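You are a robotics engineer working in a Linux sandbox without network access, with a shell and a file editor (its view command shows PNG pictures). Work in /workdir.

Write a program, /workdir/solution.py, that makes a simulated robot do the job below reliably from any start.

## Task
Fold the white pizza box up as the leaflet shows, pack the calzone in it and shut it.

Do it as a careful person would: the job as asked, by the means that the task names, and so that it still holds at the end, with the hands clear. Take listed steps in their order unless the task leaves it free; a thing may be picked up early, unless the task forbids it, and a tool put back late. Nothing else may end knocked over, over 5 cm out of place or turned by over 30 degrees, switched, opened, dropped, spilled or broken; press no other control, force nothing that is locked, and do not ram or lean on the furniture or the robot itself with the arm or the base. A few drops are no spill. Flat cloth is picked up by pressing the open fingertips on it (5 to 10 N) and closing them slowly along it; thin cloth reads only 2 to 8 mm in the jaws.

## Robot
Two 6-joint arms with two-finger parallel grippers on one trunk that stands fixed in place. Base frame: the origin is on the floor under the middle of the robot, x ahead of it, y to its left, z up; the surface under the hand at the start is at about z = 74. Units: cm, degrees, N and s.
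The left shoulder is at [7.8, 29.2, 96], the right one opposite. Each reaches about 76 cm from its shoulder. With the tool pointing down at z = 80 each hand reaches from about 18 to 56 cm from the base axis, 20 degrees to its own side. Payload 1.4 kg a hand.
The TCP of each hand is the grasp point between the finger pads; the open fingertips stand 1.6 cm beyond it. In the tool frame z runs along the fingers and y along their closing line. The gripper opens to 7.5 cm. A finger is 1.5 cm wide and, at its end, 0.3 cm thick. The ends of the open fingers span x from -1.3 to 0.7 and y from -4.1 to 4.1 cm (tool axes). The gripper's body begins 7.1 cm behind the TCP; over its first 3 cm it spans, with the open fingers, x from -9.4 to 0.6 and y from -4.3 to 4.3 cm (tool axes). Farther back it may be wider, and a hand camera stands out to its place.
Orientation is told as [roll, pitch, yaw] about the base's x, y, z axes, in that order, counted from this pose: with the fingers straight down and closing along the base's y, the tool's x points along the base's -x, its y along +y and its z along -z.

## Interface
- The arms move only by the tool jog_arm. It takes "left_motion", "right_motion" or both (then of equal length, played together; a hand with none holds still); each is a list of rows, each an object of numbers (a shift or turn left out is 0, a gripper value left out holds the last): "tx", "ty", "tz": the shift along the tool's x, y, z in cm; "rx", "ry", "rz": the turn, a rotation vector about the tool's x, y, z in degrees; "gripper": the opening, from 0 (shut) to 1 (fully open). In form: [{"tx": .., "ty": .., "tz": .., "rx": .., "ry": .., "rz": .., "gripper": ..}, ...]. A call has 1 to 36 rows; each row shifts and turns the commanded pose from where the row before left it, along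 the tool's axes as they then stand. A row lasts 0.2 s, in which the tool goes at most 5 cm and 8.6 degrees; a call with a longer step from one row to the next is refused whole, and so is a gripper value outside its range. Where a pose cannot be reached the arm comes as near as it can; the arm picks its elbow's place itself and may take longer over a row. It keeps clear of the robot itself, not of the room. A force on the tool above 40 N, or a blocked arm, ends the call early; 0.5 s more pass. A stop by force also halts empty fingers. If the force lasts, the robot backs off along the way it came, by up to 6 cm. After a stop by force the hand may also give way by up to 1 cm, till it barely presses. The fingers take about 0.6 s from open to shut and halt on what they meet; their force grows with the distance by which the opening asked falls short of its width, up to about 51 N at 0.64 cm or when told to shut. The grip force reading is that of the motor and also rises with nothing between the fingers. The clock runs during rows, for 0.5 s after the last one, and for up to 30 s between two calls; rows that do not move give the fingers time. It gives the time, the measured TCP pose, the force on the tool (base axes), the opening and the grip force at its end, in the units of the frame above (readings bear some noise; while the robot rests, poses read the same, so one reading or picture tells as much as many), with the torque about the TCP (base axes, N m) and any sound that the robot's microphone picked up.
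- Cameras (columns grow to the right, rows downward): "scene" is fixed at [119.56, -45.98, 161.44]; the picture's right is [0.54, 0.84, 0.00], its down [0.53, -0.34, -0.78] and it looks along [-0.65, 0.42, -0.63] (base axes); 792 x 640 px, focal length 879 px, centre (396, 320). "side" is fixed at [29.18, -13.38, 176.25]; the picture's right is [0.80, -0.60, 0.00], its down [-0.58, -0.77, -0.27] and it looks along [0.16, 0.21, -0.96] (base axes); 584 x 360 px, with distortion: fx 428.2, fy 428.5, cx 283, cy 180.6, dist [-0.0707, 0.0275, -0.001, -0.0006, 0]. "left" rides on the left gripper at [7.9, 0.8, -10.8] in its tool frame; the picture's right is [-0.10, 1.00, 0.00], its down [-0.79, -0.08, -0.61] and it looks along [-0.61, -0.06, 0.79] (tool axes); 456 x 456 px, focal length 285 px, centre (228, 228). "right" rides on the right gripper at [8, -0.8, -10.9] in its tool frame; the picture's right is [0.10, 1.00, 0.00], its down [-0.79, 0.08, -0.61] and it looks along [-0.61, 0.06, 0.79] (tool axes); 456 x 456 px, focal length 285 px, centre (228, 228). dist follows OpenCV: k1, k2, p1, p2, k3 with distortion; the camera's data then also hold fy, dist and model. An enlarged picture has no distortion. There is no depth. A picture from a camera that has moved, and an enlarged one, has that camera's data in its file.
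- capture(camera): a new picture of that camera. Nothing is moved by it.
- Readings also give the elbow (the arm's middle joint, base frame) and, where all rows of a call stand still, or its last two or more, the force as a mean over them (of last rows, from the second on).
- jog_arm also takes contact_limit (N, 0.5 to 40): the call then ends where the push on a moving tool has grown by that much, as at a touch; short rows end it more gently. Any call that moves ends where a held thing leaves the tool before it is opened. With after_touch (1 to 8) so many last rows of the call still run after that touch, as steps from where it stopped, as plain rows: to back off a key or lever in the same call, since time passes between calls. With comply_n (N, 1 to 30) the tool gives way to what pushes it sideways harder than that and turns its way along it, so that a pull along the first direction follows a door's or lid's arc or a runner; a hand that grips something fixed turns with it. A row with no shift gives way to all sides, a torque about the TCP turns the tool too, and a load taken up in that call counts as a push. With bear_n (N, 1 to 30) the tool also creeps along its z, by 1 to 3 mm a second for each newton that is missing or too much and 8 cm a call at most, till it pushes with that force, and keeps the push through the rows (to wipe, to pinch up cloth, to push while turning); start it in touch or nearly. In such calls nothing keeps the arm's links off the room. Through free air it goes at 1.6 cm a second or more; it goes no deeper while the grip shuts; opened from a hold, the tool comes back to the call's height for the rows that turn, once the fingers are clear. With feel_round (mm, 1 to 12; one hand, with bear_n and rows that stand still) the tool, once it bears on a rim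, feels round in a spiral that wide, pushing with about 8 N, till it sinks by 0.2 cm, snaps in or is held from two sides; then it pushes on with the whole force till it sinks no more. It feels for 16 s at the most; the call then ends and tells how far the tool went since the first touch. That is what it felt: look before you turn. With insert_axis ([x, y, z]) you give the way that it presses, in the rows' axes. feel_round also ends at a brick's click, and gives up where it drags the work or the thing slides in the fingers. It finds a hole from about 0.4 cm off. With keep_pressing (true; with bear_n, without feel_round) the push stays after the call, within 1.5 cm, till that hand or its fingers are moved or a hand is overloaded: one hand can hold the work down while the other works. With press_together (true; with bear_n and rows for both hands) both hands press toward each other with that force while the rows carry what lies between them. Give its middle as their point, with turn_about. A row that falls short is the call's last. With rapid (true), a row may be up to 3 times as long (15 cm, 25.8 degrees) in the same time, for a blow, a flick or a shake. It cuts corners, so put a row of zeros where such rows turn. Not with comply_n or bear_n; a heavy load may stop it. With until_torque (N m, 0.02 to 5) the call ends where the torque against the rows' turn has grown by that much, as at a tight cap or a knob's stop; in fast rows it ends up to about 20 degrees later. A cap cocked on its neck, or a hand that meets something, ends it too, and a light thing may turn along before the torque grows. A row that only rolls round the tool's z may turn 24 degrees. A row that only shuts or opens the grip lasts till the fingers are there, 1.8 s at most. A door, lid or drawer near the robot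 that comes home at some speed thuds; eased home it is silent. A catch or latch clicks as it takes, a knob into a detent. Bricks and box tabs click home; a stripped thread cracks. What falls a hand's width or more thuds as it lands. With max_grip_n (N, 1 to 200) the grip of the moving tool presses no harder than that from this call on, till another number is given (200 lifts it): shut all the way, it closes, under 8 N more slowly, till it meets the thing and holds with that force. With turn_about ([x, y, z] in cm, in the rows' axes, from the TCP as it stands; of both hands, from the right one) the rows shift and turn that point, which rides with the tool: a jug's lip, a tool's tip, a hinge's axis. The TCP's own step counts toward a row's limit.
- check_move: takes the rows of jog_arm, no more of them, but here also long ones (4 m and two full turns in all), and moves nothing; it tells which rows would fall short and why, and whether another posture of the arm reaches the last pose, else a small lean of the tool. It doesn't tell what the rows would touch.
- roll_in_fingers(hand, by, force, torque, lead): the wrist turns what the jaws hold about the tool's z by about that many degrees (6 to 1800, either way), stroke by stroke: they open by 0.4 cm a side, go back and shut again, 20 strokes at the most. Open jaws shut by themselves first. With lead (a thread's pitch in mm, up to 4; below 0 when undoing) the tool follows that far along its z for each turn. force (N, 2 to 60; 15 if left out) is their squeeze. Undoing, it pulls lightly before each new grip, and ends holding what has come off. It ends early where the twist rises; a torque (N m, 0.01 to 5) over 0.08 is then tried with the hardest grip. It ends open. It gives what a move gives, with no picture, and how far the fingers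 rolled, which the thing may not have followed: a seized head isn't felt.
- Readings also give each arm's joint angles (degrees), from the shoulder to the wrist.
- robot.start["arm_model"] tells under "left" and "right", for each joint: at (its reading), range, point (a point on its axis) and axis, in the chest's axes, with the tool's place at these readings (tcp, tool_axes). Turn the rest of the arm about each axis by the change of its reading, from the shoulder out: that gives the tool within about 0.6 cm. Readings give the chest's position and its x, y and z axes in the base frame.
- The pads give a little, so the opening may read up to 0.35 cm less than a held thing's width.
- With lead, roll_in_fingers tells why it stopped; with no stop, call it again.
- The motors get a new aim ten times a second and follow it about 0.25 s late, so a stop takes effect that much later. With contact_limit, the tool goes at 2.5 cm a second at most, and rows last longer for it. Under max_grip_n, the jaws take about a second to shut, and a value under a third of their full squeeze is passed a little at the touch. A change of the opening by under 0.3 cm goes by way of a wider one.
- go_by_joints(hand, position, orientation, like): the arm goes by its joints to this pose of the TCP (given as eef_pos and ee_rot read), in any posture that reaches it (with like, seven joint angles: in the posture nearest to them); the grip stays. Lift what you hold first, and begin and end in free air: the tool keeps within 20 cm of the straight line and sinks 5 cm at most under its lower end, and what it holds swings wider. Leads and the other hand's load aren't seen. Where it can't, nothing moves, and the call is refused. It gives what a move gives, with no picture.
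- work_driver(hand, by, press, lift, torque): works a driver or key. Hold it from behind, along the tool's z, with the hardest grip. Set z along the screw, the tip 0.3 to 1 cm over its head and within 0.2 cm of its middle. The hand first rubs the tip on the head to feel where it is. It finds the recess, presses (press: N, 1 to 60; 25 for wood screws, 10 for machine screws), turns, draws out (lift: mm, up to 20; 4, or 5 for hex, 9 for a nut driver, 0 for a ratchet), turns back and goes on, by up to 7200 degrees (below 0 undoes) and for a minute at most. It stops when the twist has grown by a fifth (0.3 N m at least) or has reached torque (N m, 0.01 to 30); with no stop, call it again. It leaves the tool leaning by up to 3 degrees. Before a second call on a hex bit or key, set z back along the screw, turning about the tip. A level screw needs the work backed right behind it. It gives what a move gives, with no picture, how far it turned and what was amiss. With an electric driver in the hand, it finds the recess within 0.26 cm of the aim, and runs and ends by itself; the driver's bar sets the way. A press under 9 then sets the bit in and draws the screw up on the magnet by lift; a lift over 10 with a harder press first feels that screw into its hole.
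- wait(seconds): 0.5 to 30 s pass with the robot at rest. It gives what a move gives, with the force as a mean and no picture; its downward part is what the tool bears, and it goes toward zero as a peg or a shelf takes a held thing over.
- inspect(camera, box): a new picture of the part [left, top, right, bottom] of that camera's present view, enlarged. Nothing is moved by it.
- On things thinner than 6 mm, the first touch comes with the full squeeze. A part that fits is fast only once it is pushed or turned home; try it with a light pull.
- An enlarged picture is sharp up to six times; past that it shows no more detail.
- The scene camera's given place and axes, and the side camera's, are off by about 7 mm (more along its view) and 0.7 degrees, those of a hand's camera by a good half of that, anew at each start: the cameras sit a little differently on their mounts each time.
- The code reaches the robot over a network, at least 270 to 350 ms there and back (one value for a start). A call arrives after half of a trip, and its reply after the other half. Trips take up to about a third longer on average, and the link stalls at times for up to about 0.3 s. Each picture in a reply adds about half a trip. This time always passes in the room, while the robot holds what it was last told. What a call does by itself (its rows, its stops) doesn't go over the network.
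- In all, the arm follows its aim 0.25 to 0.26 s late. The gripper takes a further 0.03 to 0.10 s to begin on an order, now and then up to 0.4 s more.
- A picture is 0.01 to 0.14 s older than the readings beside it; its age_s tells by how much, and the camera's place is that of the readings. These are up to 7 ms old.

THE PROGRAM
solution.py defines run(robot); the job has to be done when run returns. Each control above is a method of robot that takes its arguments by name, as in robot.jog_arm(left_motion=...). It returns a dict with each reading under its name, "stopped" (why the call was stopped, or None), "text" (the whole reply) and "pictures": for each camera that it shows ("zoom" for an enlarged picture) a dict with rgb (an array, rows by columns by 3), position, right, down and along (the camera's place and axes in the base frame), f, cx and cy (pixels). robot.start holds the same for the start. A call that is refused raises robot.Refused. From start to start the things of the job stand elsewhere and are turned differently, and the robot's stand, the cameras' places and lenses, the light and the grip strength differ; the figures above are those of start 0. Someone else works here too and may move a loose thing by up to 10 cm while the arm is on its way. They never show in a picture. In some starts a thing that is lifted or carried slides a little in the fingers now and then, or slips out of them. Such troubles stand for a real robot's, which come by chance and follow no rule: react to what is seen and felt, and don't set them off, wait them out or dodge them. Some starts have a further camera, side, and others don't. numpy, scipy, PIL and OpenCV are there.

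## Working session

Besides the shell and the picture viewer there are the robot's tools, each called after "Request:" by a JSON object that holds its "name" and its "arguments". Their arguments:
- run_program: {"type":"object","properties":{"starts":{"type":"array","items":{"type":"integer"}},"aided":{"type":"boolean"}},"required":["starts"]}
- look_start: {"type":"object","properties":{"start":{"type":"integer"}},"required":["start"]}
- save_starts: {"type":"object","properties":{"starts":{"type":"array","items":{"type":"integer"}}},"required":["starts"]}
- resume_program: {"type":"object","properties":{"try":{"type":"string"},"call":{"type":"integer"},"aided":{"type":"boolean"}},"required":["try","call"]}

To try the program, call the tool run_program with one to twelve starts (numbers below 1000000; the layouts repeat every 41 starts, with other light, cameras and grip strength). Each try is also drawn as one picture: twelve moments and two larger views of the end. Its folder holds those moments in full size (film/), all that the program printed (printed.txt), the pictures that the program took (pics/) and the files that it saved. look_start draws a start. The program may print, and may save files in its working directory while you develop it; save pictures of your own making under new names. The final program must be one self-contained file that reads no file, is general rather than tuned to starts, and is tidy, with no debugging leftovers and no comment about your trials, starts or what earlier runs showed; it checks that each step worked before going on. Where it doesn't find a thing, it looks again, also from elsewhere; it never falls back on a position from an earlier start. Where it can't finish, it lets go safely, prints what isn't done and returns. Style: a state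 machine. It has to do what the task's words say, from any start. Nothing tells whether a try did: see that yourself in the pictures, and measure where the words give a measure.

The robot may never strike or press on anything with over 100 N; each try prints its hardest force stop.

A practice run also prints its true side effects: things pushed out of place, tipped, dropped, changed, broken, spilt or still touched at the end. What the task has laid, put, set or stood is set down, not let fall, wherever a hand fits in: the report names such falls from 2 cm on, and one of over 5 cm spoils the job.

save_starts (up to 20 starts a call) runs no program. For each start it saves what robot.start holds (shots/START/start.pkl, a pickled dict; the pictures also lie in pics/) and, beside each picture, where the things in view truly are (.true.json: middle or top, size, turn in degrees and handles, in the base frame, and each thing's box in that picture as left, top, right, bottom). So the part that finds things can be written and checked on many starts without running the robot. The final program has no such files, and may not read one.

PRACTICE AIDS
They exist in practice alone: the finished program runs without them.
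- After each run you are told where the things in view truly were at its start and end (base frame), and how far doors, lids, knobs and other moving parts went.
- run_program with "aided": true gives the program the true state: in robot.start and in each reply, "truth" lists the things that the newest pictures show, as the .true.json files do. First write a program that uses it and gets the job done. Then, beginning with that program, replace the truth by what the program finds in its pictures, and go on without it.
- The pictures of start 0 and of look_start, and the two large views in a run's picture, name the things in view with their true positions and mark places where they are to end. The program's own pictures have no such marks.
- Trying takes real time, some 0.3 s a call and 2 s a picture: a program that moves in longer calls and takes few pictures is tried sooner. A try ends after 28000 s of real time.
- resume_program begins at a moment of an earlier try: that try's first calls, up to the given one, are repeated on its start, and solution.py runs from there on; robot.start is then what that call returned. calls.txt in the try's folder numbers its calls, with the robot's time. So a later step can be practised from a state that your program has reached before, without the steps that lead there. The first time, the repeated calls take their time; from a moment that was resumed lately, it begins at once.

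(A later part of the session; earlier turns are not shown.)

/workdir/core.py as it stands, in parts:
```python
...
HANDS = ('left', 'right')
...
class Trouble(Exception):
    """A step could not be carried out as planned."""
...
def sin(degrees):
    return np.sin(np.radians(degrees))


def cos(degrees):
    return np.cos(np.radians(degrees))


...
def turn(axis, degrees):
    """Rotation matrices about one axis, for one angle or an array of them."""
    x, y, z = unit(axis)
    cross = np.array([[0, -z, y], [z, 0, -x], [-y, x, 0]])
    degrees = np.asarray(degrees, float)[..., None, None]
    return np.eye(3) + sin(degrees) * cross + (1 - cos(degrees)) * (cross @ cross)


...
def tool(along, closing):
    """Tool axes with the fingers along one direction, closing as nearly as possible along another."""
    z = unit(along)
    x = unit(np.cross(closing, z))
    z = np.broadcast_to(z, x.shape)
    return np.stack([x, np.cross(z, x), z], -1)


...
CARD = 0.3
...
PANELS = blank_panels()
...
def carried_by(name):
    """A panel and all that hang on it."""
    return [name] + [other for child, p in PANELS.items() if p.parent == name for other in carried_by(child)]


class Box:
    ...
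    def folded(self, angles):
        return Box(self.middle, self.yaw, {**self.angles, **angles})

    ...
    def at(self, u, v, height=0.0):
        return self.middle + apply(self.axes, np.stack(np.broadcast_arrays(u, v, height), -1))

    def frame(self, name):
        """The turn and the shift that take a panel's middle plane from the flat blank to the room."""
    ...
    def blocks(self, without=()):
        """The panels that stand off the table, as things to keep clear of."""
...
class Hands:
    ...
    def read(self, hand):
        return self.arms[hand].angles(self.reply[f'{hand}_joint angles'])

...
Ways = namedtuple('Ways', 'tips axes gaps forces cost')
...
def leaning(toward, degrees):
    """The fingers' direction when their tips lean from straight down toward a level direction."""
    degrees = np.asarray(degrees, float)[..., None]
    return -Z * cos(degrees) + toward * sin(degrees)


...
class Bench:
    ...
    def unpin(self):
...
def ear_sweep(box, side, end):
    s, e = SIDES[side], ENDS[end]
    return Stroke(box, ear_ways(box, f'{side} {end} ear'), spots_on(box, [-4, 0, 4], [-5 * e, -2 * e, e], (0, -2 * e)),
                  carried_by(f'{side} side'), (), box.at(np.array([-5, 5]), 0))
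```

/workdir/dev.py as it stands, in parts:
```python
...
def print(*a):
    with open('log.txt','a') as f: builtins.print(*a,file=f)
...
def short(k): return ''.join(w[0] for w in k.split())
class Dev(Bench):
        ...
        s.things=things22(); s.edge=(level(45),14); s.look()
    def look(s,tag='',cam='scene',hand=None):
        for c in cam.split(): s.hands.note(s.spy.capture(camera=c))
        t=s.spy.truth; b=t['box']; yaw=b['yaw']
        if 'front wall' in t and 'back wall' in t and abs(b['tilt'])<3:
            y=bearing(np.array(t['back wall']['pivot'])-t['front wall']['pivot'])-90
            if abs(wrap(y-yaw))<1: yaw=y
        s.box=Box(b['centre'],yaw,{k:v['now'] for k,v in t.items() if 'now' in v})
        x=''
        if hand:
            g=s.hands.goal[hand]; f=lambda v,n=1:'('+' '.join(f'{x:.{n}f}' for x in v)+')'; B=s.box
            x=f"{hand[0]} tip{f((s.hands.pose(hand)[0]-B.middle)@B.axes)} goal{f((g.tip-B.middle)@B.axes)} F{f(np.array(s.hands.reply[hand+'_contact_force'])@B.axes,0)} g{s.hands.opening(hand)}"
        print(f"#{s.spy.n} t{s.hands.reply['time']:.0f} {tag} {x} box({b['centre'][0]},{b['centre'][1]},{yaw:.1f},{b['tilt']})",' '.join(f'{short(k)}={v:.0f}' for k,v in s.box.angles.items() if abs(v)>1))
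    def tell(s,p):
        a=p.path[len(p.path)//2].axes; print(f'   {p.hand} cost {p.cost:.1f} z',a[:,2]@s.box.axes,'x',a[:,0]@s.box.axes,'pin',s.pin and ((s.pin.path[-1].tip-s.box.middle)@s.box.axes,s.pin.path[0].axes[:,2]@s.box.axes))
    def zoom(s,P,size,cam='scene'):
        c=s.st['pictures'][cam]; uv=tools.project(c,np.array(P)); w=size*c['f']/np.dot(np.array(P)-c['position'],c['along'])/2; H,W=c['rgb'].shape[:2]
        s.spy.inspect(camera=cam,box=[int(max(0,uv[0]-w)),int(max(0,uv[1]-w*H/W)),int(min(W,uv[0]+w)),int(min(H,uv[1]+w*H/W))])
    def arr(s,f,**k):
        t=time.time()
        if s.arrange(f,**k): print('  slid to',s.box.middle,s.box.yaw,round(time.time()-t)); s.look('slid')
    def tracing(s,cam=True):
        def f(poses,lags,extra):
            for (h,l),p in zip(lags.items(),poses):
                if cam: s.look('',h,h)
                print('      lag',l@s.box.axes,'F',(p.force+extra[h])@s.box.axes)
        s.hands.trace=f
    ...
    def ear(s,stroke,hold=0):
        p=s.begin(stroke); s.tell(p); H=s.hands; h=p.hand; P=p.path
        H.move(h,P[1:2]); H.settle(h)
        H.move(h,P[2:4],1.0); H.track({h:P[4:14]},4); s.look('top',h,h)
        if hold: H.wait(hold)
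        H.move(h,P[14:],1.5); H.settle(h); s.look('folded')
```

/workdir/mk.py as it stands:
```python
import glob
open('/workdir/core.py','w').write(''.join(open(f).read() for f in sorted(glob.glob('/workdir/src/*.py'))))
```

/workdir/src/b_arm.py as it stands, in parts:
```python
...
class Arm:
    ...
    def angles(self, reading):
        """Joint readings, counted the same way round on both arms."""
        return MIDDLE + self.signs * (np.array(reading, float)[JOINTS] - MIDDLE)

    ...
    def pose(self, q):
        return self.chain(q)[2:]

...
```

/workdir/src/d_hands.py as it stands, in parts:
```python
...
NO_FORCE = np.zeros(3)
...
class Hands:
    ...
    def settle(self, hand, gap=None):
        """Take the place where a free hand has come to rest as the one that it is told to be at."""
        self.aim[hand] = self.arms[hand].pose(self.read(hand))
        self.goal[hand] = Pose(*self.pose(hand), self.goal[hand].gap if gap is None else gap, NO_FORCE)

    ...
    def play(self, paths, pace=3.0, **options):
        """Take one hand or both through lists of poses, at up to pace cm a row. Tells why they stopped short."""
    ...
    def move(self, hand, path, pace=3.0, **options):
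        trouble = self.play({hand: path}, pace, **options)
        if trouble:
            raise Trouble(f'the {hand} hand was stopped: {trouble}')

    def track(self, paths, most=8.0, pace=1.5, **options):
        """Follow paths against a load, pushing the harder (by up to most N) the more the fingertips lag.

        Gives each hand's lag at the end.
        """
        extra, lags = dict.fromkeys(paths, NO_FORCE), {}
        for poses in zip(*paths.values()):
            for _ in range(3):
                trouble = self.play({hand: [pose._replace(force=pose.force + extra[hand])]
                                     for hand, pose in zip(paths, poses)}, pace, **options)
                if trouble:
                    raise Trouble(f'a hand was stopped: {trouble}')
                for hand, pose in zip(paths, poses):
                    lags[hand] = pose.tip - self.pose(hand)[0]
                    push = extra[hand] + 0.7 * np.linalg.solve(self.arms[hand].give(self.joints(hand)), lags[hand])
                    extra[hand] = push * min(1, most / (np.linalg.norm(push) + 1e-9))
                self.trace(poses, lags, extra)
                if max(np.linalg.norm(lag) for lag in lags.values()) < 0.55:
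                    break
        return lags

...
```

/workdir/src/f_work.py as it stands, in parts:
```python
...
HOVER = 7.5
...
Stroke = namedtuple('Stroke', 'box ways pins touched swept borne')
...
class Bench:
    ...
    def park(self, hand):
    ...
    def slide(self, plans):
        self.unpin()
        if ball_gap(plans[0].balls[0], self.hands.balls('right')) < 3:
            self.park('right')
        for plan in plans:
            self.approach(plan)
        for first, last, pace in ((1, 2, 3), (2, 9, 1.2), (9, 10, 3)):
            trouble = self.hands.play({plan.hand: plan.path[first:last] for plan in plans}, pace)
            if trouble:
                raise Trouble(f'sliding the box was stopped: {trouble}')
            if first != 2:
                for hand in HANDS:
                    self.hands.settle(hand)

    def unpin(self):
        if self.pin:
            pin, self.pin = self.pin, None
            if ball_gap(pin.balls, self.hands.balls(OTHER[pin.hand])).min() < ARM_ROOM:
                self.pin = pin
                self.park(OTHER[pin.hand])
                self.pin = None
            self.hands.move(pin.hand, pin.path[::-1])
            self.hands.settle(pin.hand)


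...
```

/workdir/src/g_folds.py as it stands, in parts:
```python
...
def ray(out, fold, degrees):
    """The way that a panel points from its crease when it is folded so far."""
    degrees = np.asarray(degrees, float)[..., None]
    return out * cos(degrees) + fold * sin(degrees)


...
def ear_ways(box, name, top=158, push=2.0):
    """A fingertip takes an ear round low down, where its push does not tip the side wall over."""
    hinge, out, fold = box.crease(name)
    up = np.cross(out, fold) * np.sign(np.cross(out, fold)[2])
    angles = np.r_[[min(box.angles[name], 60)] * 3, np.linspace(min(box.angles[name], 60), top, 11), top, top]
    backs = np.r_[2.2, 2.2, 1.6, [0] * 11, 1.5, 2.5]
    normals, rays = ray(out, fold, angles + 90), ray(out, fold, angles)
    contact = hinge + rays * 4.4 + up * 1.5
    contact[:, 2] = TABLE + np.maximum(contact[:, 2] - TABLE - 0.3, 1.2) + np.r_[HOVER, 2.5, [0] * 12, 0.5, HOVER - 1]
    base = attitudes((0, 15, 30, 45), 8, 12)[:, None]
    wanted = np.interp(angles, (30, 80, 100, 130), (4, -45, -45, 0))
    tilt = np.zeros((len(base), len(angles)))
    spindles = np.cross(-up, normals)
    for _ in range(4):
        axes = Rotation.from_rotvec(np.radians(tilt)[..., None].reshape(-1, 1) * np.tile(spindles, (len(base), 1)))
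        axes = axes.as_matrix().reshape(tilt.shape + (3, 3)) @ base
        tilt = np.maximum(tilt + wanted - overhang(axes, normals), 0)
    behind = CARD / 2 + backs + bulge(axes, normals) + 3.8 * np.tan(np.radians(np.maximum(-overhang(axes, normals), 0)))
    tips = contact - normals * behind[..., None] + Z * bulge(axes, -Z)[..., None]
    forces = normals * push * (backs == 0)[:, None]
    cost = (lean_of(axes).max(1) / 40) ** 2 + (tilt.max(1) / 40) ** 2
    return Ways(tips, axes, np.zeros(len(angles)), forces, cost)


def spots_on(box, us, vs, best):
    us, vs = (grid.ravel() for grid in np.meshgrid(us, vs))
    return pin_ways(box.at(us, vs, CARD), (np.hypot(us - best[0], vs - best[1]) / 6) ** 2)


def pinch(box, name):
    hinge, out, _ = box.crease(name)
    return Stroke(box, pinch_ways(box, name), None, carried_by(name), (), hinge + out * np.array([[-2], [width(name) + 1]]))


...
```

```bash
cd /workdir && tail -2 runs/032_start22/calls.txt; cat > solution.py <<'E'
import sys; sys.path.insert(0,'/workdir')
from dev import *
def run(robot):
    b=Dev(robot,base=105)
    try:
        for side,end in (('left','front'),('right','back'),('left','back'),('right','front')):
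            b.hands.trace=lambda *a:0
            b.arr(lambda box:(ear_sweep(box,side,end),))
            if end+side in('frontleft','backright'): b.tracing()
            b.ear(ear_sweep(b.box,side,end))
        b.unpin()
    except Trouble as e: print('TROUBLE',e)
E
python3 - <<'E'
s=open('/workdir/dev.py').read()
s=s.replace("""                if cam: s.look('',h,h)
                print('      lag',l@s.box.axes,'F',(p.force+extra[h])@s.box.axes)""","""                s.look('F'+str(((p.force+extra[h])@s.box.axes).round(1)),h,h,True)""")
s=s.replace("def look(s,tag='',cam='scene',hand=None):","def look(s,tag='',cam='scene',hand=None,brief=False):")
s=s.replace("""        x=''
""","""        x=''; old=getattr(s,'shown',{}); s.shown=dict(s.box.angles)
        if brief:
            g=s.hands.goal[hand]; print(f'#{s.spy.n}',tag,'tip',((s.hands.pose(hand)[0]-s.box.middle)@s.box.axes).round(1),'lag',((g.tip-s.hands.pose(hand)[0])@s.box.axes).round(1),' '.join(f'{short(k)}={v:.0f}' for k,v in s.box.angles.items() if abs(v-old.get(k,0))>.7),f"tilt{b['tilt']}"*(b['tilt']>1)); return
""")
open('/workdir/dev.py','w').write(s)
E
```

```text
104 242.9 s capture
105 245.6 s jog_arm
```

Request:
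{"name": "resume_program", "arguments": {"try": "032_start22", "call": 105, "aided": true}}

```text
start 22: the program ran to its end; ended at 535 s after 153 calls; force stops 0; side effects: takeout box is still touched; takeout box right front ear is still touched; picture: runs/033_start22/film.png
truly, at the start (base frame, cm): white pizza box middle [38.5, 2.6, 74.1], turned 48.0 degrees; calzone middle [62.6, -18.0, 76.7], turned -144.0 degrees; white pizza box inside top [38.4, 2.7, 74.3], turned 48.0 degrees; white pizza box back wall middle [29.8, 10.5, 74.1], turned to -0.0 degrees (shut 90.0, open 0.0); white pizza box right back ear middle [37.4, 18.9, 74.1], turned to 0.0 degrees (shut 90.0, open 0.0); white pizza box lid middle [21.4, 18.1, 74.1], turned to 0.0 degrees (shut 90.0, open 0.0); white pizza box right lid wing middle [28.1, 26.0, 74.1], turned to 0.0 degrees (shut 90.0, open 0.0); white pizza box left back ear middle [22.2, 2.1, 74.1], turned to 0.0 degrees (shut 90.0, open 0.0); white pizza box right side middle [46.1, 11.0, 74.1], turned to 0.0 degrees (shut 90.0, open 0.0); white pizza box left lid wing middle [14.2, 10.7, 74.1], turned to 0.0 degrees (shut 90.0, open 0.0); white pizza box left side middle [30.9, -5.8, 74.1], turned to 0.0 degrees (shut 90.0, open 0.0); white pizza box left front ear middle [39.6, -13.7, 74.1], turned to -0.0 degrees (shut 90.0, open 0.0); white pizza box lid flap middle [13.4, 25.4, 74.1], turned to 0.0 degrees (shut 90.0, open 0.0); white pizza box front wall middle [47.3, -5.4, 74.1], turned to -0.0 degrees (shut 90.0, open 0.0); white pizza box right front ear middle [54.8, 3.1, 74.1], turned to -0.0 degrees (shut 90.0, open 0.0); white pizza box wall top middle [49.5, -7.4, 74.1], turned to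 -0.0 degrees (shut 90.0, open 0.0)
truly, at the end (base frame, cm): white pizza box middle [35.8, 7.1, 74.1], turned 64.0 degrees; calzone middle [62.6, -18.0, 76.7], turned -144.0 degrees; white pizza box inside top [35.6, 7.2, 74.3], turned 64.0 degrees; white pizza box right front ear middle [44.9, 11.4, 77.1], turned to 150.5 degrees (shut 90.0, open 0.0); white pizza box right side middle [39.9, 15.4, 76.7], turned to 76.8 degrees (shut 90.0, open 0.0); white pizza box left back ear middle [22.4, 5.6, 76.9], turned to 32.1 degrees (shut 90.0, open 0.0); white pizza box back wall middle [25.2, 12.4, 74.1], turned to 0.1 degrees (shut 90.0, open 0.0); white pizza box left side middle [31.9, -0.8, 76.8], turned to 86.8 degrees (shut 90.0, open 0.0); white pizza box front wall middle [46.4, 1.9, 74.2], turned to -0.0 degrees (shut 90.0, open 0.0); white pizza box right back ear middle [30.8, 16.7, 77.4], turned to 92.1 degrees (shut 90.0, open 0.0); white pizza box wall top middle [49.1, 0.6, 74.2], turned to 0.4 degrees (shut 90.0, open 0.0); white pizza box left front ear middle [41.4, -2.2, 77.0], turned to 84.3 degrees (shut 90.0, open 0.0); white pizza box inner wall middle [51.7, -0.7, 74.2], turned to -0.1 degrees (shut 90.0, open 0.0); white pizza box lid middle [15.0, 17.3, 74.2], turned to -0.1 degrees (shut 90.0, open 0.0); white pizza box left lid wing middle [10.2, 8.3, 74.2], turned to 0.1 degrees (shut 90.0, open 0.0); white pizza box right lid wing middle [19.3, 26.7, 74.2], turned to 0.1 degrees (shut 90.0, open 0.0)
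truly, parts that move: white pizza box back wall turns from 90 (shut) to 0 (open) degrees: -0 at the start, -0 to 0.2 on the way, 0.1 at the end; white pizza box right back ear turns from 90 (shut) to 0 (open) degrees: 0 at the start, -9.2 to 160.5 on the way, 92.1 at the end; white pizza box lid turns from 90 (shut) to 0 (open) degrees: 0 at the start, -0.3 to 0 on the way, -0.1 at the end; white pizza box right lid wing turns from 90 (shut) to 0 (open) degrees: 0 at the start, 0 to 0.1 on the way, 0.1 at the end; white pizza box left back ear turns from 90 (shut) to 0 (open) degrees: 0 at the start, -25.7 to 63.4 on the way, 32.1 at the end; white pizza box right side turns from 90 (shut) to 0 (open) degrees: 0 at the start, 0 to 139.1 on the way, 76.8 at the end; white pizza box left lid wing turns from 90 (shut) to 0 (open) degrees: 0 at the start, 0 to 0.2 on the way, 0.1 at the end; white pizza box left side turns from 90 (shut) to 0 (open) degrees: 0 at the start, 0 to 145.5 on the way, 86.8 at the end
```

```bash
cd /workdir && ./lg | cut -c1-200
```

```text
/workdir/runs/033_start22
#106 t246   box(39.2,4.9,47.4,0) ls=86 lfe=-12 lbe=-12 rs=83
   right cost 0.6 z [ 0.19  0.18 -0.97] x [0.29 0.93 0.23] pin (array([-0.  ,  2.  ,  0.49]), array([-0.19, -0.18, -0.97]))
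#115 F[1.  0.2 0.3] tip [ -8.3 -13.5   2. ] lag [-0.7  0.2 -0.3] lfe=6 rs=75 
#117 F[0.3 0.3 0.4] tip [ -8.5 -13.5   1.9] lag [-0.5  0.2 -0.3] lfe=6 
#119 F[-0.   0.1  0.6] tip [ -8.9 -13.2   1.7] lag [-0.1 -0.1 -0. ] lfe=0 
#121 F[0.4 0.4 0.2] tip [ -8.2 -12.9   1.6] lag [ 0.4 -0.3  0.1] lfe=10 
#123 F[ 0.9  0.8 -0.1] tip [ -7.4 -12.5   1.5] lag [ 0.7 -0.3  0.2] lfe=24 
#125 F[1.2 0.6 0.2] tip [ -7.1 -12.5   1.4] lag [ 0.4 -0.3  0.3] ls=88 lfe=27 
#127 F[1.3 0.3 0.6] tip [ -6.9 -12.6   1.5] lag [ 0.3 -0.3  0.2] lfe=29 
#129 F[1.3 0.6 0.4] tip [ -6.  -11.9   1.7] lag [ 0.4 -0.2  0.1] lfe=47 
#131 F[0.9 0.8 0.3] tip [ -4.9 -10.9   1.8] lag [ 0.1 -0.  -0. ] lfe=68 
#133 F[0.3 1.  0.2] tip [-4.3 -9.8  1.9] lag [-0.  0. -0.] lfe=86 
#135 F[-0.4  0.8  0.9] tip [-4.4 -8.4  1.5] lag [ 0.1 -0.   0.3] lfe=105 
#137 F[-0.7  0.9  1.3] tip [-4.7 -7.7  1.5] lag [0.3 0.2 0.3] lfe=122 
#139 F[-0.5  0.9  0.8] tip [-5.9 -5.9  1.8] lag [ 0.4  0.1 -0. ] ls=82 lfe=141 
#141 F[-0.6  0.6  0.4] tip [-6.8 -5.   1.8] lag [ 0.1  0.1 -0.1] ls=81 lfe=157 
#142 t289 top r tip(-6.8 -5.0 1.8) goal(-6.7 -4.9 1.7) F(-2 1 1) g0.0 box(39.2,4.9,47.4,0) ls=81 lfe=157 lbe=-12 rs=74
#144 t292 folded  box(39.2,4.9,47.4,0) ls=78 lfe=85 lbe=-12 rs=74
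   left cost 2.6 z [-0.52 -0.48 -0.71] x [-0.19  0.87 -0.45] pin (array([ 0.  , -2.  ,  0.38]), array([ 0.19,  0.18, -0.97]))
#154 F[-0.9 -0.1  2.1] tip [ 8.  13.5  1.6] lag [ 0.4 -0.3  0.3] rs=76 rbe=15 
#156 F[-0.2  0.1  3.1] tip [ 8.1 13.5  1.7] lag [ 0.4 -0.3  0.2]  
#158 F[-0.6 -0.4  2.8] tip [ 7.8 12.7  2.3] lag [-0.4  0.2 -0. ] rs=81 rbe=21 
#160 F[-0.6 -0.3  2.6] tip [ 7.  12.1  2.6] lag [-0.4  0.5 -0.1] rs=89 rbe=34 
#162 F[-0.9  0.1  2.3] tip [ 7.  12.1  2.6] lag [-0.3  0.4 -0.2]  
#164 F[-1.1  0.6  2.2] tip [ 6.9 12.2  2.6] lag [-0.3  0.4 -0.1] rs=91 
#166 F[-1.   0.5  2.2] tip [ 6.2 11.7  2.7] lag [-0.3  0.2  0. ] rs=92 rbe=49 
#168 F[-0.2 -0.   2.1] tip [ 4.8 11.4  2.8] lag [ 0.3 -0.4  0.1] rs=89 rbe=66 
#170 F[ 0.2 -0.8  1.9] tip [ 4.6 10.8  2.8] lag [ 0.1 -0.5  0.2] rs=88 rbe=79 
#172 F[ 0.2 -1.4  1.7] tip [4.4 9.8 3. ] lag [-0.1 -0.3  0.2] rs=89 rbe=105 
#174 F[ 0.4 -0.4  1.6] tip [5.4 6.6 3.4] lag [-0.4  0.5 -0.3] rs=84 rbe=140 
#176 F[0.3 0.5 1.8] tip [5.4 6.6 3.4] lag [-0.4  0.5 -0.3]  
#178 F[0.4 1.2 1.9] tip [5.1 6.7 3.3] lag [-0.1  0.4 -0.3] rbe=136 
#180 F[0.5 1.2 1.8] tip [6.1 6.  2.5] lag [-0.1 -0.3  0.2] rs=81 rbe=148 
#182 F[ 0.5 -0.1 -0. ] tip [7.1 5.5 2.3] lag [-0.1 -0.5  0.1] rs=76 rbe=160 
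#184 F[ 0.2 -0.5 -0.1] tip [7.2 5.1 2.3] lag [-0.2 -0.2  0.1] rbe=160 
#185 t338 top l tip(7.2 5.1 2.3) goal(7.0 4.9 2.4) F(-3 3 2) g0.0 box(39.2,4.9,47.4,0) ls=78 lfe=85 lbe=-12 rs=76 rbe=160
#187 t341 folded  box(39.2,4.9,47.4,0) ls=78 lfe=85 lbe=-12 rs=75 rbe=93
  slid to [45.2  7.9 74. ] 55.43194994591758 87
#194 t390 slid  box(43.4,6.7,50.6,0) ls=78 lfe=85 lbe=-12 rs=75 rbe=93
   left cost 2.5 z [ 0.26 -0.03 -0.97] x [0.76 0.62 0.19] pin (array([-4.  , -2.  ,  0.68]), array([ 0.39,  0.32, -0.87]))
#222 t434 top l tip(-9.3 10.5 1.7) goal(-8.2 6.3 2.2) F(-0 11 6) g0.0 box(45.5,6.3,46.1,0) ls=91 lfe=84 lbe=58 rs=75 rbe=92
#224 t436 folded  box(45.8,6.3,44.6,0) ls=87 lfe=84 lbe=32 rs=75 rbe=92
  slid to [33.8  6.3 74. ] 68.559271927239 87
#232 t489 slid  box(35.8,7.1,63.7,0) ls=87 lfe=84 lbe=32 rs=75 rbe=92
   left cost 4.7 z [ 0.21 -0.43 -0.88] x [-0.96  0.07 -0.27] pin (array([-4.  ,  5.  ,  0.38]), array([ 0.11, -0.23, -0.97]))
#257 t533 top l tip(6.7 -5.3 2.4) goal(6.8 -5.0 2.4) F(-1 -2 -1) g0.0 box(35.8,7.1,63.7,0) ls=87 lfe=84 lbe=32 rs=77 rfe=152 rbe=92
  !! 258 ['left hand out of reach, approached as far as the arm can: row 1 (row 1: the arm would meet the other arm; short by 0.7 cm and 0.0 degrees)']
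TROUBLE the left hand was stopped: out of reach
```

```bash
cd /workdir && python3 - <<'E'
s=open('src/g_folds.py').read()
s=s.replace("(4, -45, -45, 0))","(4, -12, -12, 0))")
s=s.replace("def spots_on(",'''def roll_ways(box):
    """One finger raises the front wall by the inner wall and rolls that over; the other then backs the wall."""
    begin = box.angles['front wall'], box.angles['wall top'] + box.angles['inner wall']
    stages = [begin] * 5 + [(wall, max(begin[1], bend)) for wall, bend in (
        (8, 36), (20, 42), (35, 45), (50, 45), (65, 45), (80, 45)) if wall > begin[0] + 5]
    stages += [(90, bend) for bend in (50, 62, 75, 90, 105, 120, 135, 150, 165, 180) if bend > begin[1]]
    walls, bends = np.array(stages).T
    leans = np.interp(bends, (115, 170), (24, 0))
    leads, normals = [], []
    for (wall, bend), lean in zip(stages, leans):
        axes, shift = box.folded({'front wall': wall, 'wall top': min(bend, 90),
                                  'inner wall': max(bend - 90, 0)}).frame('inner wall')
        edge = shift + axes @ [0, -20.37, -CARD / 2]
        flank = max(wall + bend, 104 - lean)
        leads.append(edge - ray(-box.v, Z, flank) * 1.5 - ray(-box.v, Z, flank + 90) * 0.3 * (bend < 100))
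        normals.append(axes[:, 2])
    leads, normals = np.array(leads), np.array(normals)
    leads[:4] += -box.v * np.array([1.8, 1.8, 1.3, 0.3])[:, None] + Z * np.array([HOVER - 1, 2, 0, 0])[:, None]
    gaps = ((leads - box.middle) @ box.v + 9.5) / cos(leans) * np.interp(bends, (49, 75), (0, 1)) * (walls == 90)
    closing = ray(box.v, Z, leans)
    tips = leads - closing * gaps[:, None] / 2
    forces = normals * np.where(walls < 90, 3.0, 5.0)[:, None] * (np.arange(len(walls)) > 4)[:, None]
    forces *= np.where(bends[:, None] > 80, Z, 1)
    upright = tool(leaning(box.v, leans), closing)
    choices = list(itertools.product(range(-40, 41, 10), (0, 180)))
    axes = np.array([upright @ turn(Y, tilt) @ turn(Z, flip) for tilt, flip in choices])
    tilts = np.array(choices)[:, 0]
    return Ways(tips + 0.75 * np.abs(sin(tilts))[:, None, None] * Z, axes, gaps, forces, (tilts / 25) ** 2)


def spots_on(''')
s+='''

def front_roll(box):
    touched = carried_by('front wall') + ['left front ear', 'right front ear']
    swept = box.folded({'front wall': 90}).blocks(set(PANELS) - {'front wall'})
    return Stroke(box, roll_ways(box), spots_on(box, [-4, 0, 4], [1, 3, 5], (0, 2)), touched, swept,
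                  box.at(np.array([-5, 5]), 0))
'''
open('src/g_folds.py','w').write(s)
s=open('src/f_work.py').read()
a=s.index("        for first, last, pace in ((1, 2, 3)"); b=s.index("    def unpin")
s=s[:a]+'''        paths = {plan.hand: plan.path for plan in plans}
        for first, last in ((1, 2), (2, 4), (4, 8), (8, 10)):
            part = {hand: path[first:last] for hand, path in paths.items()}
            if first == 4:
                self.hands.track(part, level=True)
            elif self.hands.play(part, 1.5 if first == 2 else 3):
                raise Trouble('sliding the box was stopped')
            if first in (1, 8):
                for hand in HANDS:
                    self.hands.settle(hand)

'''+s[b:]
open('src/f_work.py','w').write(s)
s=open('src/d_hands.py').read()
s=s.replace("def track(self, paths, most=8.0, pace=1.5, **options):","def track(self, paths, most=8.0, pace=1.5, level=False, **options):")
s=s.replace("lags[hand] = pose.tip - self.pose(hand)[0]\n","lags[hand] = (pose.tip - self.pose(hand)[0]) * [1, 1, not level]\n")
s=s.replace("""                    extra[hand] = push * min""","""                    push *= [1, 1, not level]
                    extra[hand] = push * min""")
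open('src/d_hands.py','w').write(s)
E
python3 mk.py; cat > solution.py <<'E'
import sys; sys.path.insert(0,'/workdir')
from dev import *
def run(robot):
    b=Dev(robot,base=257); H=b.hands
    try:
        for h in ('right','left'):
            g=H.goal[h]; print(H.play({h:[g._replace(gap=0,tip=g.tip+Z*8-b.box.u*(h=='left')*1.5)]})); H.settle(h)
        b.look('free'); b.park('left')
        b.pinch('inner wall'); b.pinch('inner wall')
        p=b.begin(front_roll(b.box)); b.tell(p); h=p.hand; P=p.path; b.tracing()
        H.move(h,P[1:2]); H.settle(h); H.move(h,P[2:5],1.0); H.track({h:P[5:]},max_grip_n=25); b.zoom(b.box.at(0,-8,3),30)
        H.move(h,[H.goal[h]._replace(gap=0)]*5,max_grip_n=40); b.look('squeezed',h,h)
        H.move(h,[P[-1]._replace(gap=3,force=NO_FORCE)]*3+[P[-1]._replace(gap=3,force=NO_FORCE,tip=P[-1].tip+Z*8)]); H.settle(h); b.look('done'); b.zoom(b.box.at(0,-8,3),30)
        b.unpin()
    except Trouble as e: print('TROUBLE',e)
E
```

```text
(no output)
```

Request:
{"name": "resume_program", "arguments": {"try": "033_start22", "call": 257, "aided": true}}

```text
start 22: the program ran to its end; ended at 544 s after 5 calls; force stops 0; side effects: takeout box is still touched; picture: runs/034_start22/film.png
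truly, at the start (base frame, cm): white pizza box middle [38.5, 2.6, 74.1], turned 48.0 degrees; calzone middle [62.6, -18.0, 76.7], turned -144.0 degrees; white pizza box inside top [38.4, 2.7, 74.3], turned 48.0 degrees; white pizza box back wall middle [29.8, 10.5, 74.1], turned to -0.0 degrees (shut 90.0, open 0.0); white pizza box right back ear middle [37.4, 18.9, 74.1], turned to 0.0 degrees (shut 90.0, open 0.0); white pizza box lid middle [21.4, 18.1, 74.1], turned to 0.0 degrees (shut 90.0, open 0.0); white pizza box right lid wing middle [28.1, 26.0, 74.1], turned to 0.0 degrees (shut 90.0, open 0.0); white pizza box left back ear middle [22.2, 2.1, 74.1], turned to 0.0 degrees (shut 90.0, open 0.0); white pizza box right side middle [46.1, 11.0, 74.1], turned to 0.0 degrees (shut 90.0, open 0.0); white pizza box left lid wing middle [14.2, 10.7, 74.1], turned to 0.0 degrees (shut 90.0, open 0.0); white pizza box left side middle [30.9, -5.8, 74.1], turned to 0.0 degrees (shut 90.0, open 0.0); white pizza box left front ear middle [39.6, -13.7, 74.1], turned to -0.0 degrees (shut 90.0, open 0.0); white pizza box lid flap middle [13.4, 25.4, 74.1], turned to 0.0 degrees (shut 90.0, open 0.0); white pizza box front wall middle [47.3, -5.4, 74.1], turned to -0.0 degrees (shut 90.0, open 0.0); white pizza box right front ear middle [54.8, 3.1, 74.1], turned to -0.0 degrees (shut 90.0, open 0.0); white pizza box wall top middle [49.5, -7.4, 74.1], turned to -0.0 degrees (shut 90.0, open 0.0)
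truly, at the end (base frame, cm): white pizza box middle [35.8, 7.1, 74.1], turned 64.0 degrees; calzone middle [62.6, -18.0, 76.7], turned -144.0 degrees; white pizza box inside top [35.6, 7.2, 74.3], turned 64.0 degrees; white pizza box left back ear middle [22.4, 5.6, 76.9], turned to 32.1 degrees (shut 90.0, open 0.0); white pizza box back wall middle [25.2, 12.3, 74.1], turned to 0.1 degrees (shut 90.0, open 0.0); white pizza box left side middle [31.9, -0.8, 76.8], turned to 86.8 degrees (shut 90.0, open 0.0); white pizza box right back ear middle [30.9, 16.9, 77.5], turned to 92.1 degrees (shut 90.0, open 0.0); white pizza box right side middle [39.9, 15.6, 76.7], turned to 73.4 degrees (shut 90.0, open 0.0); white pizza box left front ear middle [41.4, -2.2, 77.0], turned to 84.3 degrees (shut 90.0, open 0.0); white pizza box lid middle [15.0, 17.3, 74.2], turned to -0.1 degrees (shut 90.0, open 0.0); white pizza box right front ear middle [46.7, 9.1, 77.5], turned to 87.8 degrees (shut 90.0, open 0.0); white pizza box front wall middle [46.4, 1.9, 74.2], turned to -0.0 degrees (shut 90.0, open 0.0); white pizza box left lid wing middle [10.2, 8.3, 74.2], turned to 0.1 degrees (shut 90.0, open 0.0); white pizza box wall top middle [49.1, 0.6, 74.2], turned to 0.4 degrees (shut 90.0, open 0.0); white pizza box right lid wing middle [19.3, 26.7, 74.2], turned to 0.1 degrees (shut 90.0, open 0.0); white pizza box inner wall middle [51.7, -0.7, 74.2], turned to -0.1 degrees (shut 90.0, open 0.0)
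truly, parts that move: white pizza box back wall turns from 90 (shut) to 0 (open) degrees: -0 at the start, -0 to 0.1 on the way, 0.1 at the end; white pizza box right back ear turns from 90 (shut) to 0 (open) degrees: 0 at the start, -0.6 to 160.5 on the way, 92.1 at the end; white pizza box lid turns from 90 (shut) to 0 (open) degrees: 0 at the start, -0.2 to 0 on the way, -0.1 at the end; white pizza box right lid wing turns from 90 (shut) to 0 (open) degrees: 0 at the start, 0 to 0.1 on the way, 0.1 at the end; white pizza box left back ear turns from 90 (shut) to 0 (open) degrees: 0 at the start, -11.6 to 63.4 on the way, 32.1 at the end; white pizza box right side turns from 90 (shut) to 0 (open) degrees: 0 at the start, 0 to 92.1 on the way, 73.4 at the end; white pizza box left lid wing turns from 90 (shut) to 0 (open) degrees: 0 at the start, 0 to 0.2 on the way, 0.1 at the end; white pizza box left side turns from 90 (shut) to 0 (open) degrees: 0 at the start, 0 to 92 on the way, 86.8 at the end
```

```bash
cd /workdir && ./lg | cut -c1-200
```

```text
/workdir/runs/034_start22
#258 t533   box(35.8,7.1,63.7,0) ls=87 lfe=84 lbe=32 rs=77 rfe=152 rbe=92
  !! 259 ['right hand out of reach, approached as far as the arm can: row 1 (row 1: the arm would meet the other arm; short by 2.6 cm and 0.0 degrees)']
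out of reach
None
#261 t536 free  box(35.8,7.1,63.7,0) ls=87 lfe=84 lbe=32 rs=73 rfe=88 rbe=92
TROUBLE the arms do not reach there
```

```bash
cd /workdir && ls && wc -l src/*.py dev.py solution.py && cat solution.py && cat src/a_base.py src/b_arm.py
```

```text
__pycache__
a1.py
a2.py
a3.py
cm.pkl
core.py
dev.py
fit22.pkl
kin.py
lay.py
lg
lib.py
mk.py
mz.py
o1.txt
o2.txt
pics
runs
shots
solution.py
src
start0
t1.py
t2.py
t3.py
t4.py
t5.py
tools.py
v
vis.py
   77 src/a_base.py
  138 src/b_arm.py
  107 src/c_box.py
  130 src/d_hands.py
  144 src/e_plan.py
  223 src/f_work.py
  133 src/g_folds.py
   75 dev.py
   15 solution.py
 1042 total
import sys; sys.path.insert(0,'/workdir')
from dev import *
def run(robot):
    b=Dev(robot,base=257); H=b.hands
    try:
        for h in ('right','left'):
            g=H.goal[h]; print(H.play({h:[g._replace(gap=0,tip=g.tip+Z*8-b.box.u*(h=='left')*1.5)]})); H.settle(h)
        b.look('free'); b.park('left')
        b.pinch('inner wall'); b.pinch('inner wall')
        p=b.begin(front_roll(b.box)); b.tell(p); h=p.hand; P=p.path; b.tracing()
        H.move(h,P[1:2]); H.settle(h); H.move(h,P[2:5],1.0); H.track({h:P[5:]},max_grip_n=25); b.zoom(b.box.at(0,-8,3),30)
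        H.move(h,[H.goal[h]._replace(gap=0)]*5,max_grip_n=40); b.look('squeezed',h,h)
        H.move(h,[P[-1]._replace(gap=3,force=NO_FORCE)]*3+[P[-1]._replace(gap=3,force=NO_FORCE,tip=P[-1].tip+Z*8)]); H.settle(h); b.look('done'); b.zoom(b.box.at(0,-8,3),30)
        b.unpin()
    except Trouble as e: print('TROUBLE',e)
"""Folds the pizza box as the leaflet shows, packs the calzone in it and shuts it."""
import itertools
from collections import namedtuple

import cv2
import numpy as np
from scipy.optimize import least_squares
from scipy.spatial.transform import Rotation

TABLE = 74.0
X, Y, Z = np.eye(3)
HANDS = ('left', 'right')
OTHER = {'left': 'right', 'right': 'left'}


class Trouble(Exception):
    """A step could not be carried out as planned."""


# ---------------------------------------------------------------- geometry

def unit(v):
    v = np.asarray(v, float)
    return v / (np.linalg.norm(v, axis=-1, keepdims=True) + 1e-12)


def sin(degrees):
    return np.sin(np.radians(degrees))


def cos(degrees):
    return np.cos(np.radians(degrees))


def bearing(v):
    return np.degrees(np.arctan2(v[..., 1], v[..., 0]))


def level(degrees):
    """The level unit vector with this bearing."""
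    return np.stack([cos(degrees), sin(degrees), np.zeros(np.shape(degrees))], -1)


def wrap(degrees, period=360):
    return (degrees + period / 2) % period - period / 2


def turn(axis, degrees):
    """Rotation matrices about one axis, for one angle or an array of them."""
    x, y, z = unit(axis)
    cross = np.array([[0, -z, y], [z, 0, -x], [-y, x, 0]])
    degrees = np.asarray(degrees, float)[..., None, None]
    return np.eye(3) + sin(degrees) * cross + (1 - cos(degrees)) * (cross @ cross)


def from_vector(degrees):
    return Rotation.from_rotvec(np.radians(degrees)).as_matrix()


def to_vector(matrix):
    return np.degrees(Rotation.from_matrix(matrix).as_rotvec())


def apply(matrix, v):
    return (matrix @ np.asarray(v, float)[..., None])[..., 0]


def inverse(matrix):
    return np.swapaxes(matrix, -1, -2)


def tool(along, closing):
    """Tool axes with the fingers along one direction, closing as nearly as possible along another."""
    z = unit(along)
    x = unit(np.cross(closing, z))
    z = np.broadcast_to(z, x.shape)
    return np.stack([x, np.cross(z, x), z], -1)


# ---------------------------------------------------------------- the arms

JOINTS = [0, 1, 3, 4, 5, 6]
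MIDDLE = np.array([0, 0, 0, 0, 90.0, 0])
DOWN = np.diag([-1.0, 1.0, -1.0])
TIP = 1.6
JAWS = 7.5
STIFFNESS = np.array([75, 75, 75, 13, 12, 10.0])
# Balls (x, y, z, radius) round the hand, in tool axes from the middle between the fingertips.
FINGER = np.array([(-0.2, 0, -0.6, 0.6), (-0.8, 0.2, -2.2, 1.2), (-1.7, 0.5, -4.4, 2.0), (-1.2, 0.8, -7.2, 1.8),
                   (-4.6, 0.8, -7.2, 1.8)])
PALM = np.array([(-1.6, 3.0, -10.3, 2.4), (-1.6, -3.0, -10.3, 2.4), (-7.2, 3.0, -10.3, 2.4), (-7.2, -3.0, -10.3, 2.4),
                 (-4.4, 0, -12.0, 3.6), (-4.4, 0, -17.5, 3.6), (1.5, 0, -14.5, 1.3), (4.8, 0, -14.0, 1.3),
                 (8.6, 0, -13.2, 2.2)])
LINK_RADII = np.array([4.5, 3.8, 4.6, 3.2, 3.2, 3.2, 3.2, 3.6, 4.4, 3.4, 3.4, 3.4, 3.4])
RADII = np.r_[FINGER[:, 3], FINGER[:, 3], PALM[:, 3], LINK_RADII]
FINGER_BALLS = 2 * len(FINGER)


class Arm:
    """Kinematics of one arm. A pose is the point between the fingertips and the tool's axes."""

    def __init__(self, start, hand):
        model = start['arm_model'][hand]
        mirror = np.sign(model['axis'][0][2])
        self.signs = np.array([mirror, 1, 1, 1, mirror, mirror])
        at = self.angles(model['at'])
        points = np.array(model['point'])[JOINTS] + start['chest position']
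        self.limits = np.sort([self.angles(end) for end in np.transpose(model['range'])], 0).T
        self.foot = points[0] * [1, 1, 0]
        flat = (points - self.foot) @ turn(Z, at[0])
        upper, fore = flat[2] - flat[1], flat[3] - flat[2]
        self.shoulder = flat[1] * [1, 0, 1]
        self.upper, self.fore = np.linalg.norm(upper), np.linalg.norm(fore)
        self.bend = np.degrees(np.arctan2(fore[0], fore[2])) - at[1] - at[2]
        pitch = at[1:4].sum()
        down = np.array([sin(pitch), 0, cos(pitch)])
        self.neck = (flat[4] - flat[3]) @ down
        wrist = points[3] + self.neck * apply(turn(Z, at[0]), down)
        self.hand = np.array(model['tool_axes']) @ (np.add(model['tcp'], start['chest position']) - wrist) + TIP * Z
        self.offsets, self.sag = np.zeros(6), np.zeros(6)

    def angles(self, reading):
        """Joint readings, counted the same way round on both arms."""
        return MIDDLE + self.signs * (np.array(reading, float)[JOINTS] - MIDDLE)

    def chain(self, q):
        """Points on the six joint axes, the axes, and the pose."""
        q = np.asarray(q, float)
        out, side = level(q[..., 0]), level(q[..., 0] + 90)

        def ray(angle):
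            return out * sin(angle)[..., None] + Z * cos(angle)[..., None]

        pitch = q[..., 1:4].sum(-1)
        shoulder = self.foot + out * self.shoulder[0] + Z * self.shoulder[2]
        elbow = shoulder + self.upper * ray(q[..., 1])
        neck = elbow + self.fore * ray(q[..., 1] + q[..., 2] + self.bend)
        wrist = neck + self.neck * ray(pitch)
        axes = turn(Z, q[..., 0]) @ turn(Y, pitch - 180) @ turn(X, 90 - q[..., 4]) @ turn(Z, -q[..., 5]) @ DOWN
        points = np.stack([self.foot + 0 * out, shoulder, elbow, neck, wrist, wrist], -2)
        lines = np.stack([Z + 0 * out, side, side, side, ray(pitch + 90), axes[..., 2]], -2)
        return points, lines, wrist + apply(axes, self.hand), axes

    def pose(self, q):
        return self.chain(q)[2:]

    def solve(self, tip, axes):
        """Joint angles for poses, and how many degrees they keep from the nearest limit."""
        wrist = tip - apply(axes, self.hand) - self.foot
        q1 = bearing(wrist)
        local = turn(Z, -q1) @ axes @ DOWN
        pitch = 180 + np.degrees(np.arctan2(local[..., 0, 2], local[..., 2, 2]))
        q5 = 90 + np.degrees(np.arcsin(np.clip(local[..., 1, 2], -1, 1)))
        q6 = -np.degrees(np.arctan2(local[..., 1, 0], local[..., 1, 1]))
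        out = np.hypot(wrist[..., 0], wrist[..., 1]) - self.shoulder[0] - self.neck * sin(pitch)
        up = wrist[..., 2] - self.shoulder[2] - self.neck * cos(pitch)
        stretch = (out ** 2 + up ** 2 - self.upper ** 2 - self.fore ** 2) / (2 * self.upper * self.fore)
        elbow = np.degrees(np.arccos(np.clip(stretch, -1, 1)))
        q2 = np.degrees(np.arctan2(out, up) - np.arctan2(self.fore * sin(elbow), self.upper + self.fore * cos(elbow)))
        q3 = elbow - self.bend
        q = np.stack(np.broadcast_arrays(q1, q2, q3, pitch - q2 - q3, q5, q6), -1)
        room = np.minimum(q - self.limits[:, 0], self.limits[:, 1] - q).min(-1)
        return q, np.minimum(room, (elbow - 22) / 2 - 100 * np.maximum(stretch - 1, 0))

    def balls(self, q, gap=0.0):
        """Middles of the balls that enclose the arm; their radii are RADII."""
        points, lines, tip, axes = self.chain(q)
        half = np.asarray(gap, float)[..., None, None] / 2 * Y
        finger = FINGER[:, :3] + half
        local = np.concatenate([finger, finger * [1, -1, 1], PALM[:, :3] + 0 * half], -2)
        shoulder, elbow, neck, wrist = (points[..., k, :] for k in range(1, 5))
        fore = unit(neck - elbow)
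        crook = neck - self.fore * cos(self.bend) * (
            fore * cos(self.bend) - np.cross(lines[..., 2, :], fore) * sin(self.bend))
        links = [wrist - 6.0 * lines[..., 4, :], (neck + wrist) / 2 - 4.0 * lines[..., 4, :]]
        links += [neck + (crook - neck) * share for share in (0, 0.2, 0.4, 0.6, 0.8, 1.0)]
        links += [elbow + (shoulder - elbow) * share for share in (0, 0.2, 0.4, 0.6, 0.8)]
        return np.concatenate([tip[..., None, :] + local @ inverse(axes), np.stack(links, -2)], -2)

    def load(self, q):
        """Torque of the arm's own weight on each joint, N m."""
        points, lines, tip, axes = self.chain(q)
        middles = [(points[..., 1, :] + points[..., 2, :]) / 2, (points[..., 2, :] + points[..., 3, :]) / 2,
                   points[..., 4, :], points[..., 4, :], tip + apply(axes, [-4, 0, -12.6])]
        total = 0
        for link, (mass, middle) in enumerate(zip((1.3, 0.9, 0.4, 0.4, 0.75), middles), 1):
            torque = np.sum(lines * np.cross(middle[..., None, :] - points, -0.0981 * mass * Z), -1)
            total = total + torque * (np.arange(6) <= link)
        return total

    def error(self, q):
        """True joint angles less those that the motors read."""
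        return self.offsets + self.sag * self.load(q)

    def levers(self, q):
        """How far the fingertips move for a turn of each joint, cm per radian."""
        points, lines, tip, _ = self.chain(q)
        return np.cross(lines, tip - points)

    def give(self, q):
        """How far a force moves the fingertips, cm per N."""
        levers = self.levers(q)
        return levers.T @ (levers / STIFFNESS[:, None]) / 100

    def command(self, tip, axes, force):
        """The pose to ask for, so that the fingertips truly stand at this one and press with this force."""
        q = self.solve(tip, axes)[0]
        bend = np.degrees(self.levers(q) @ force / 100 / STIFFNESS)
        return self.pose(np.clip(q - self.error(q) + bend, *self.limits.T))


def ball_gap(these, those):
    """The least distance between two arms' balls; leading dimensions broadcast."""
    between = np.linalg.norm(these[..., :, None, :] - those[..., None, :, :], axis=-1)
    return (between - RADII[:, None] - RADII).min((-1, -2))
```

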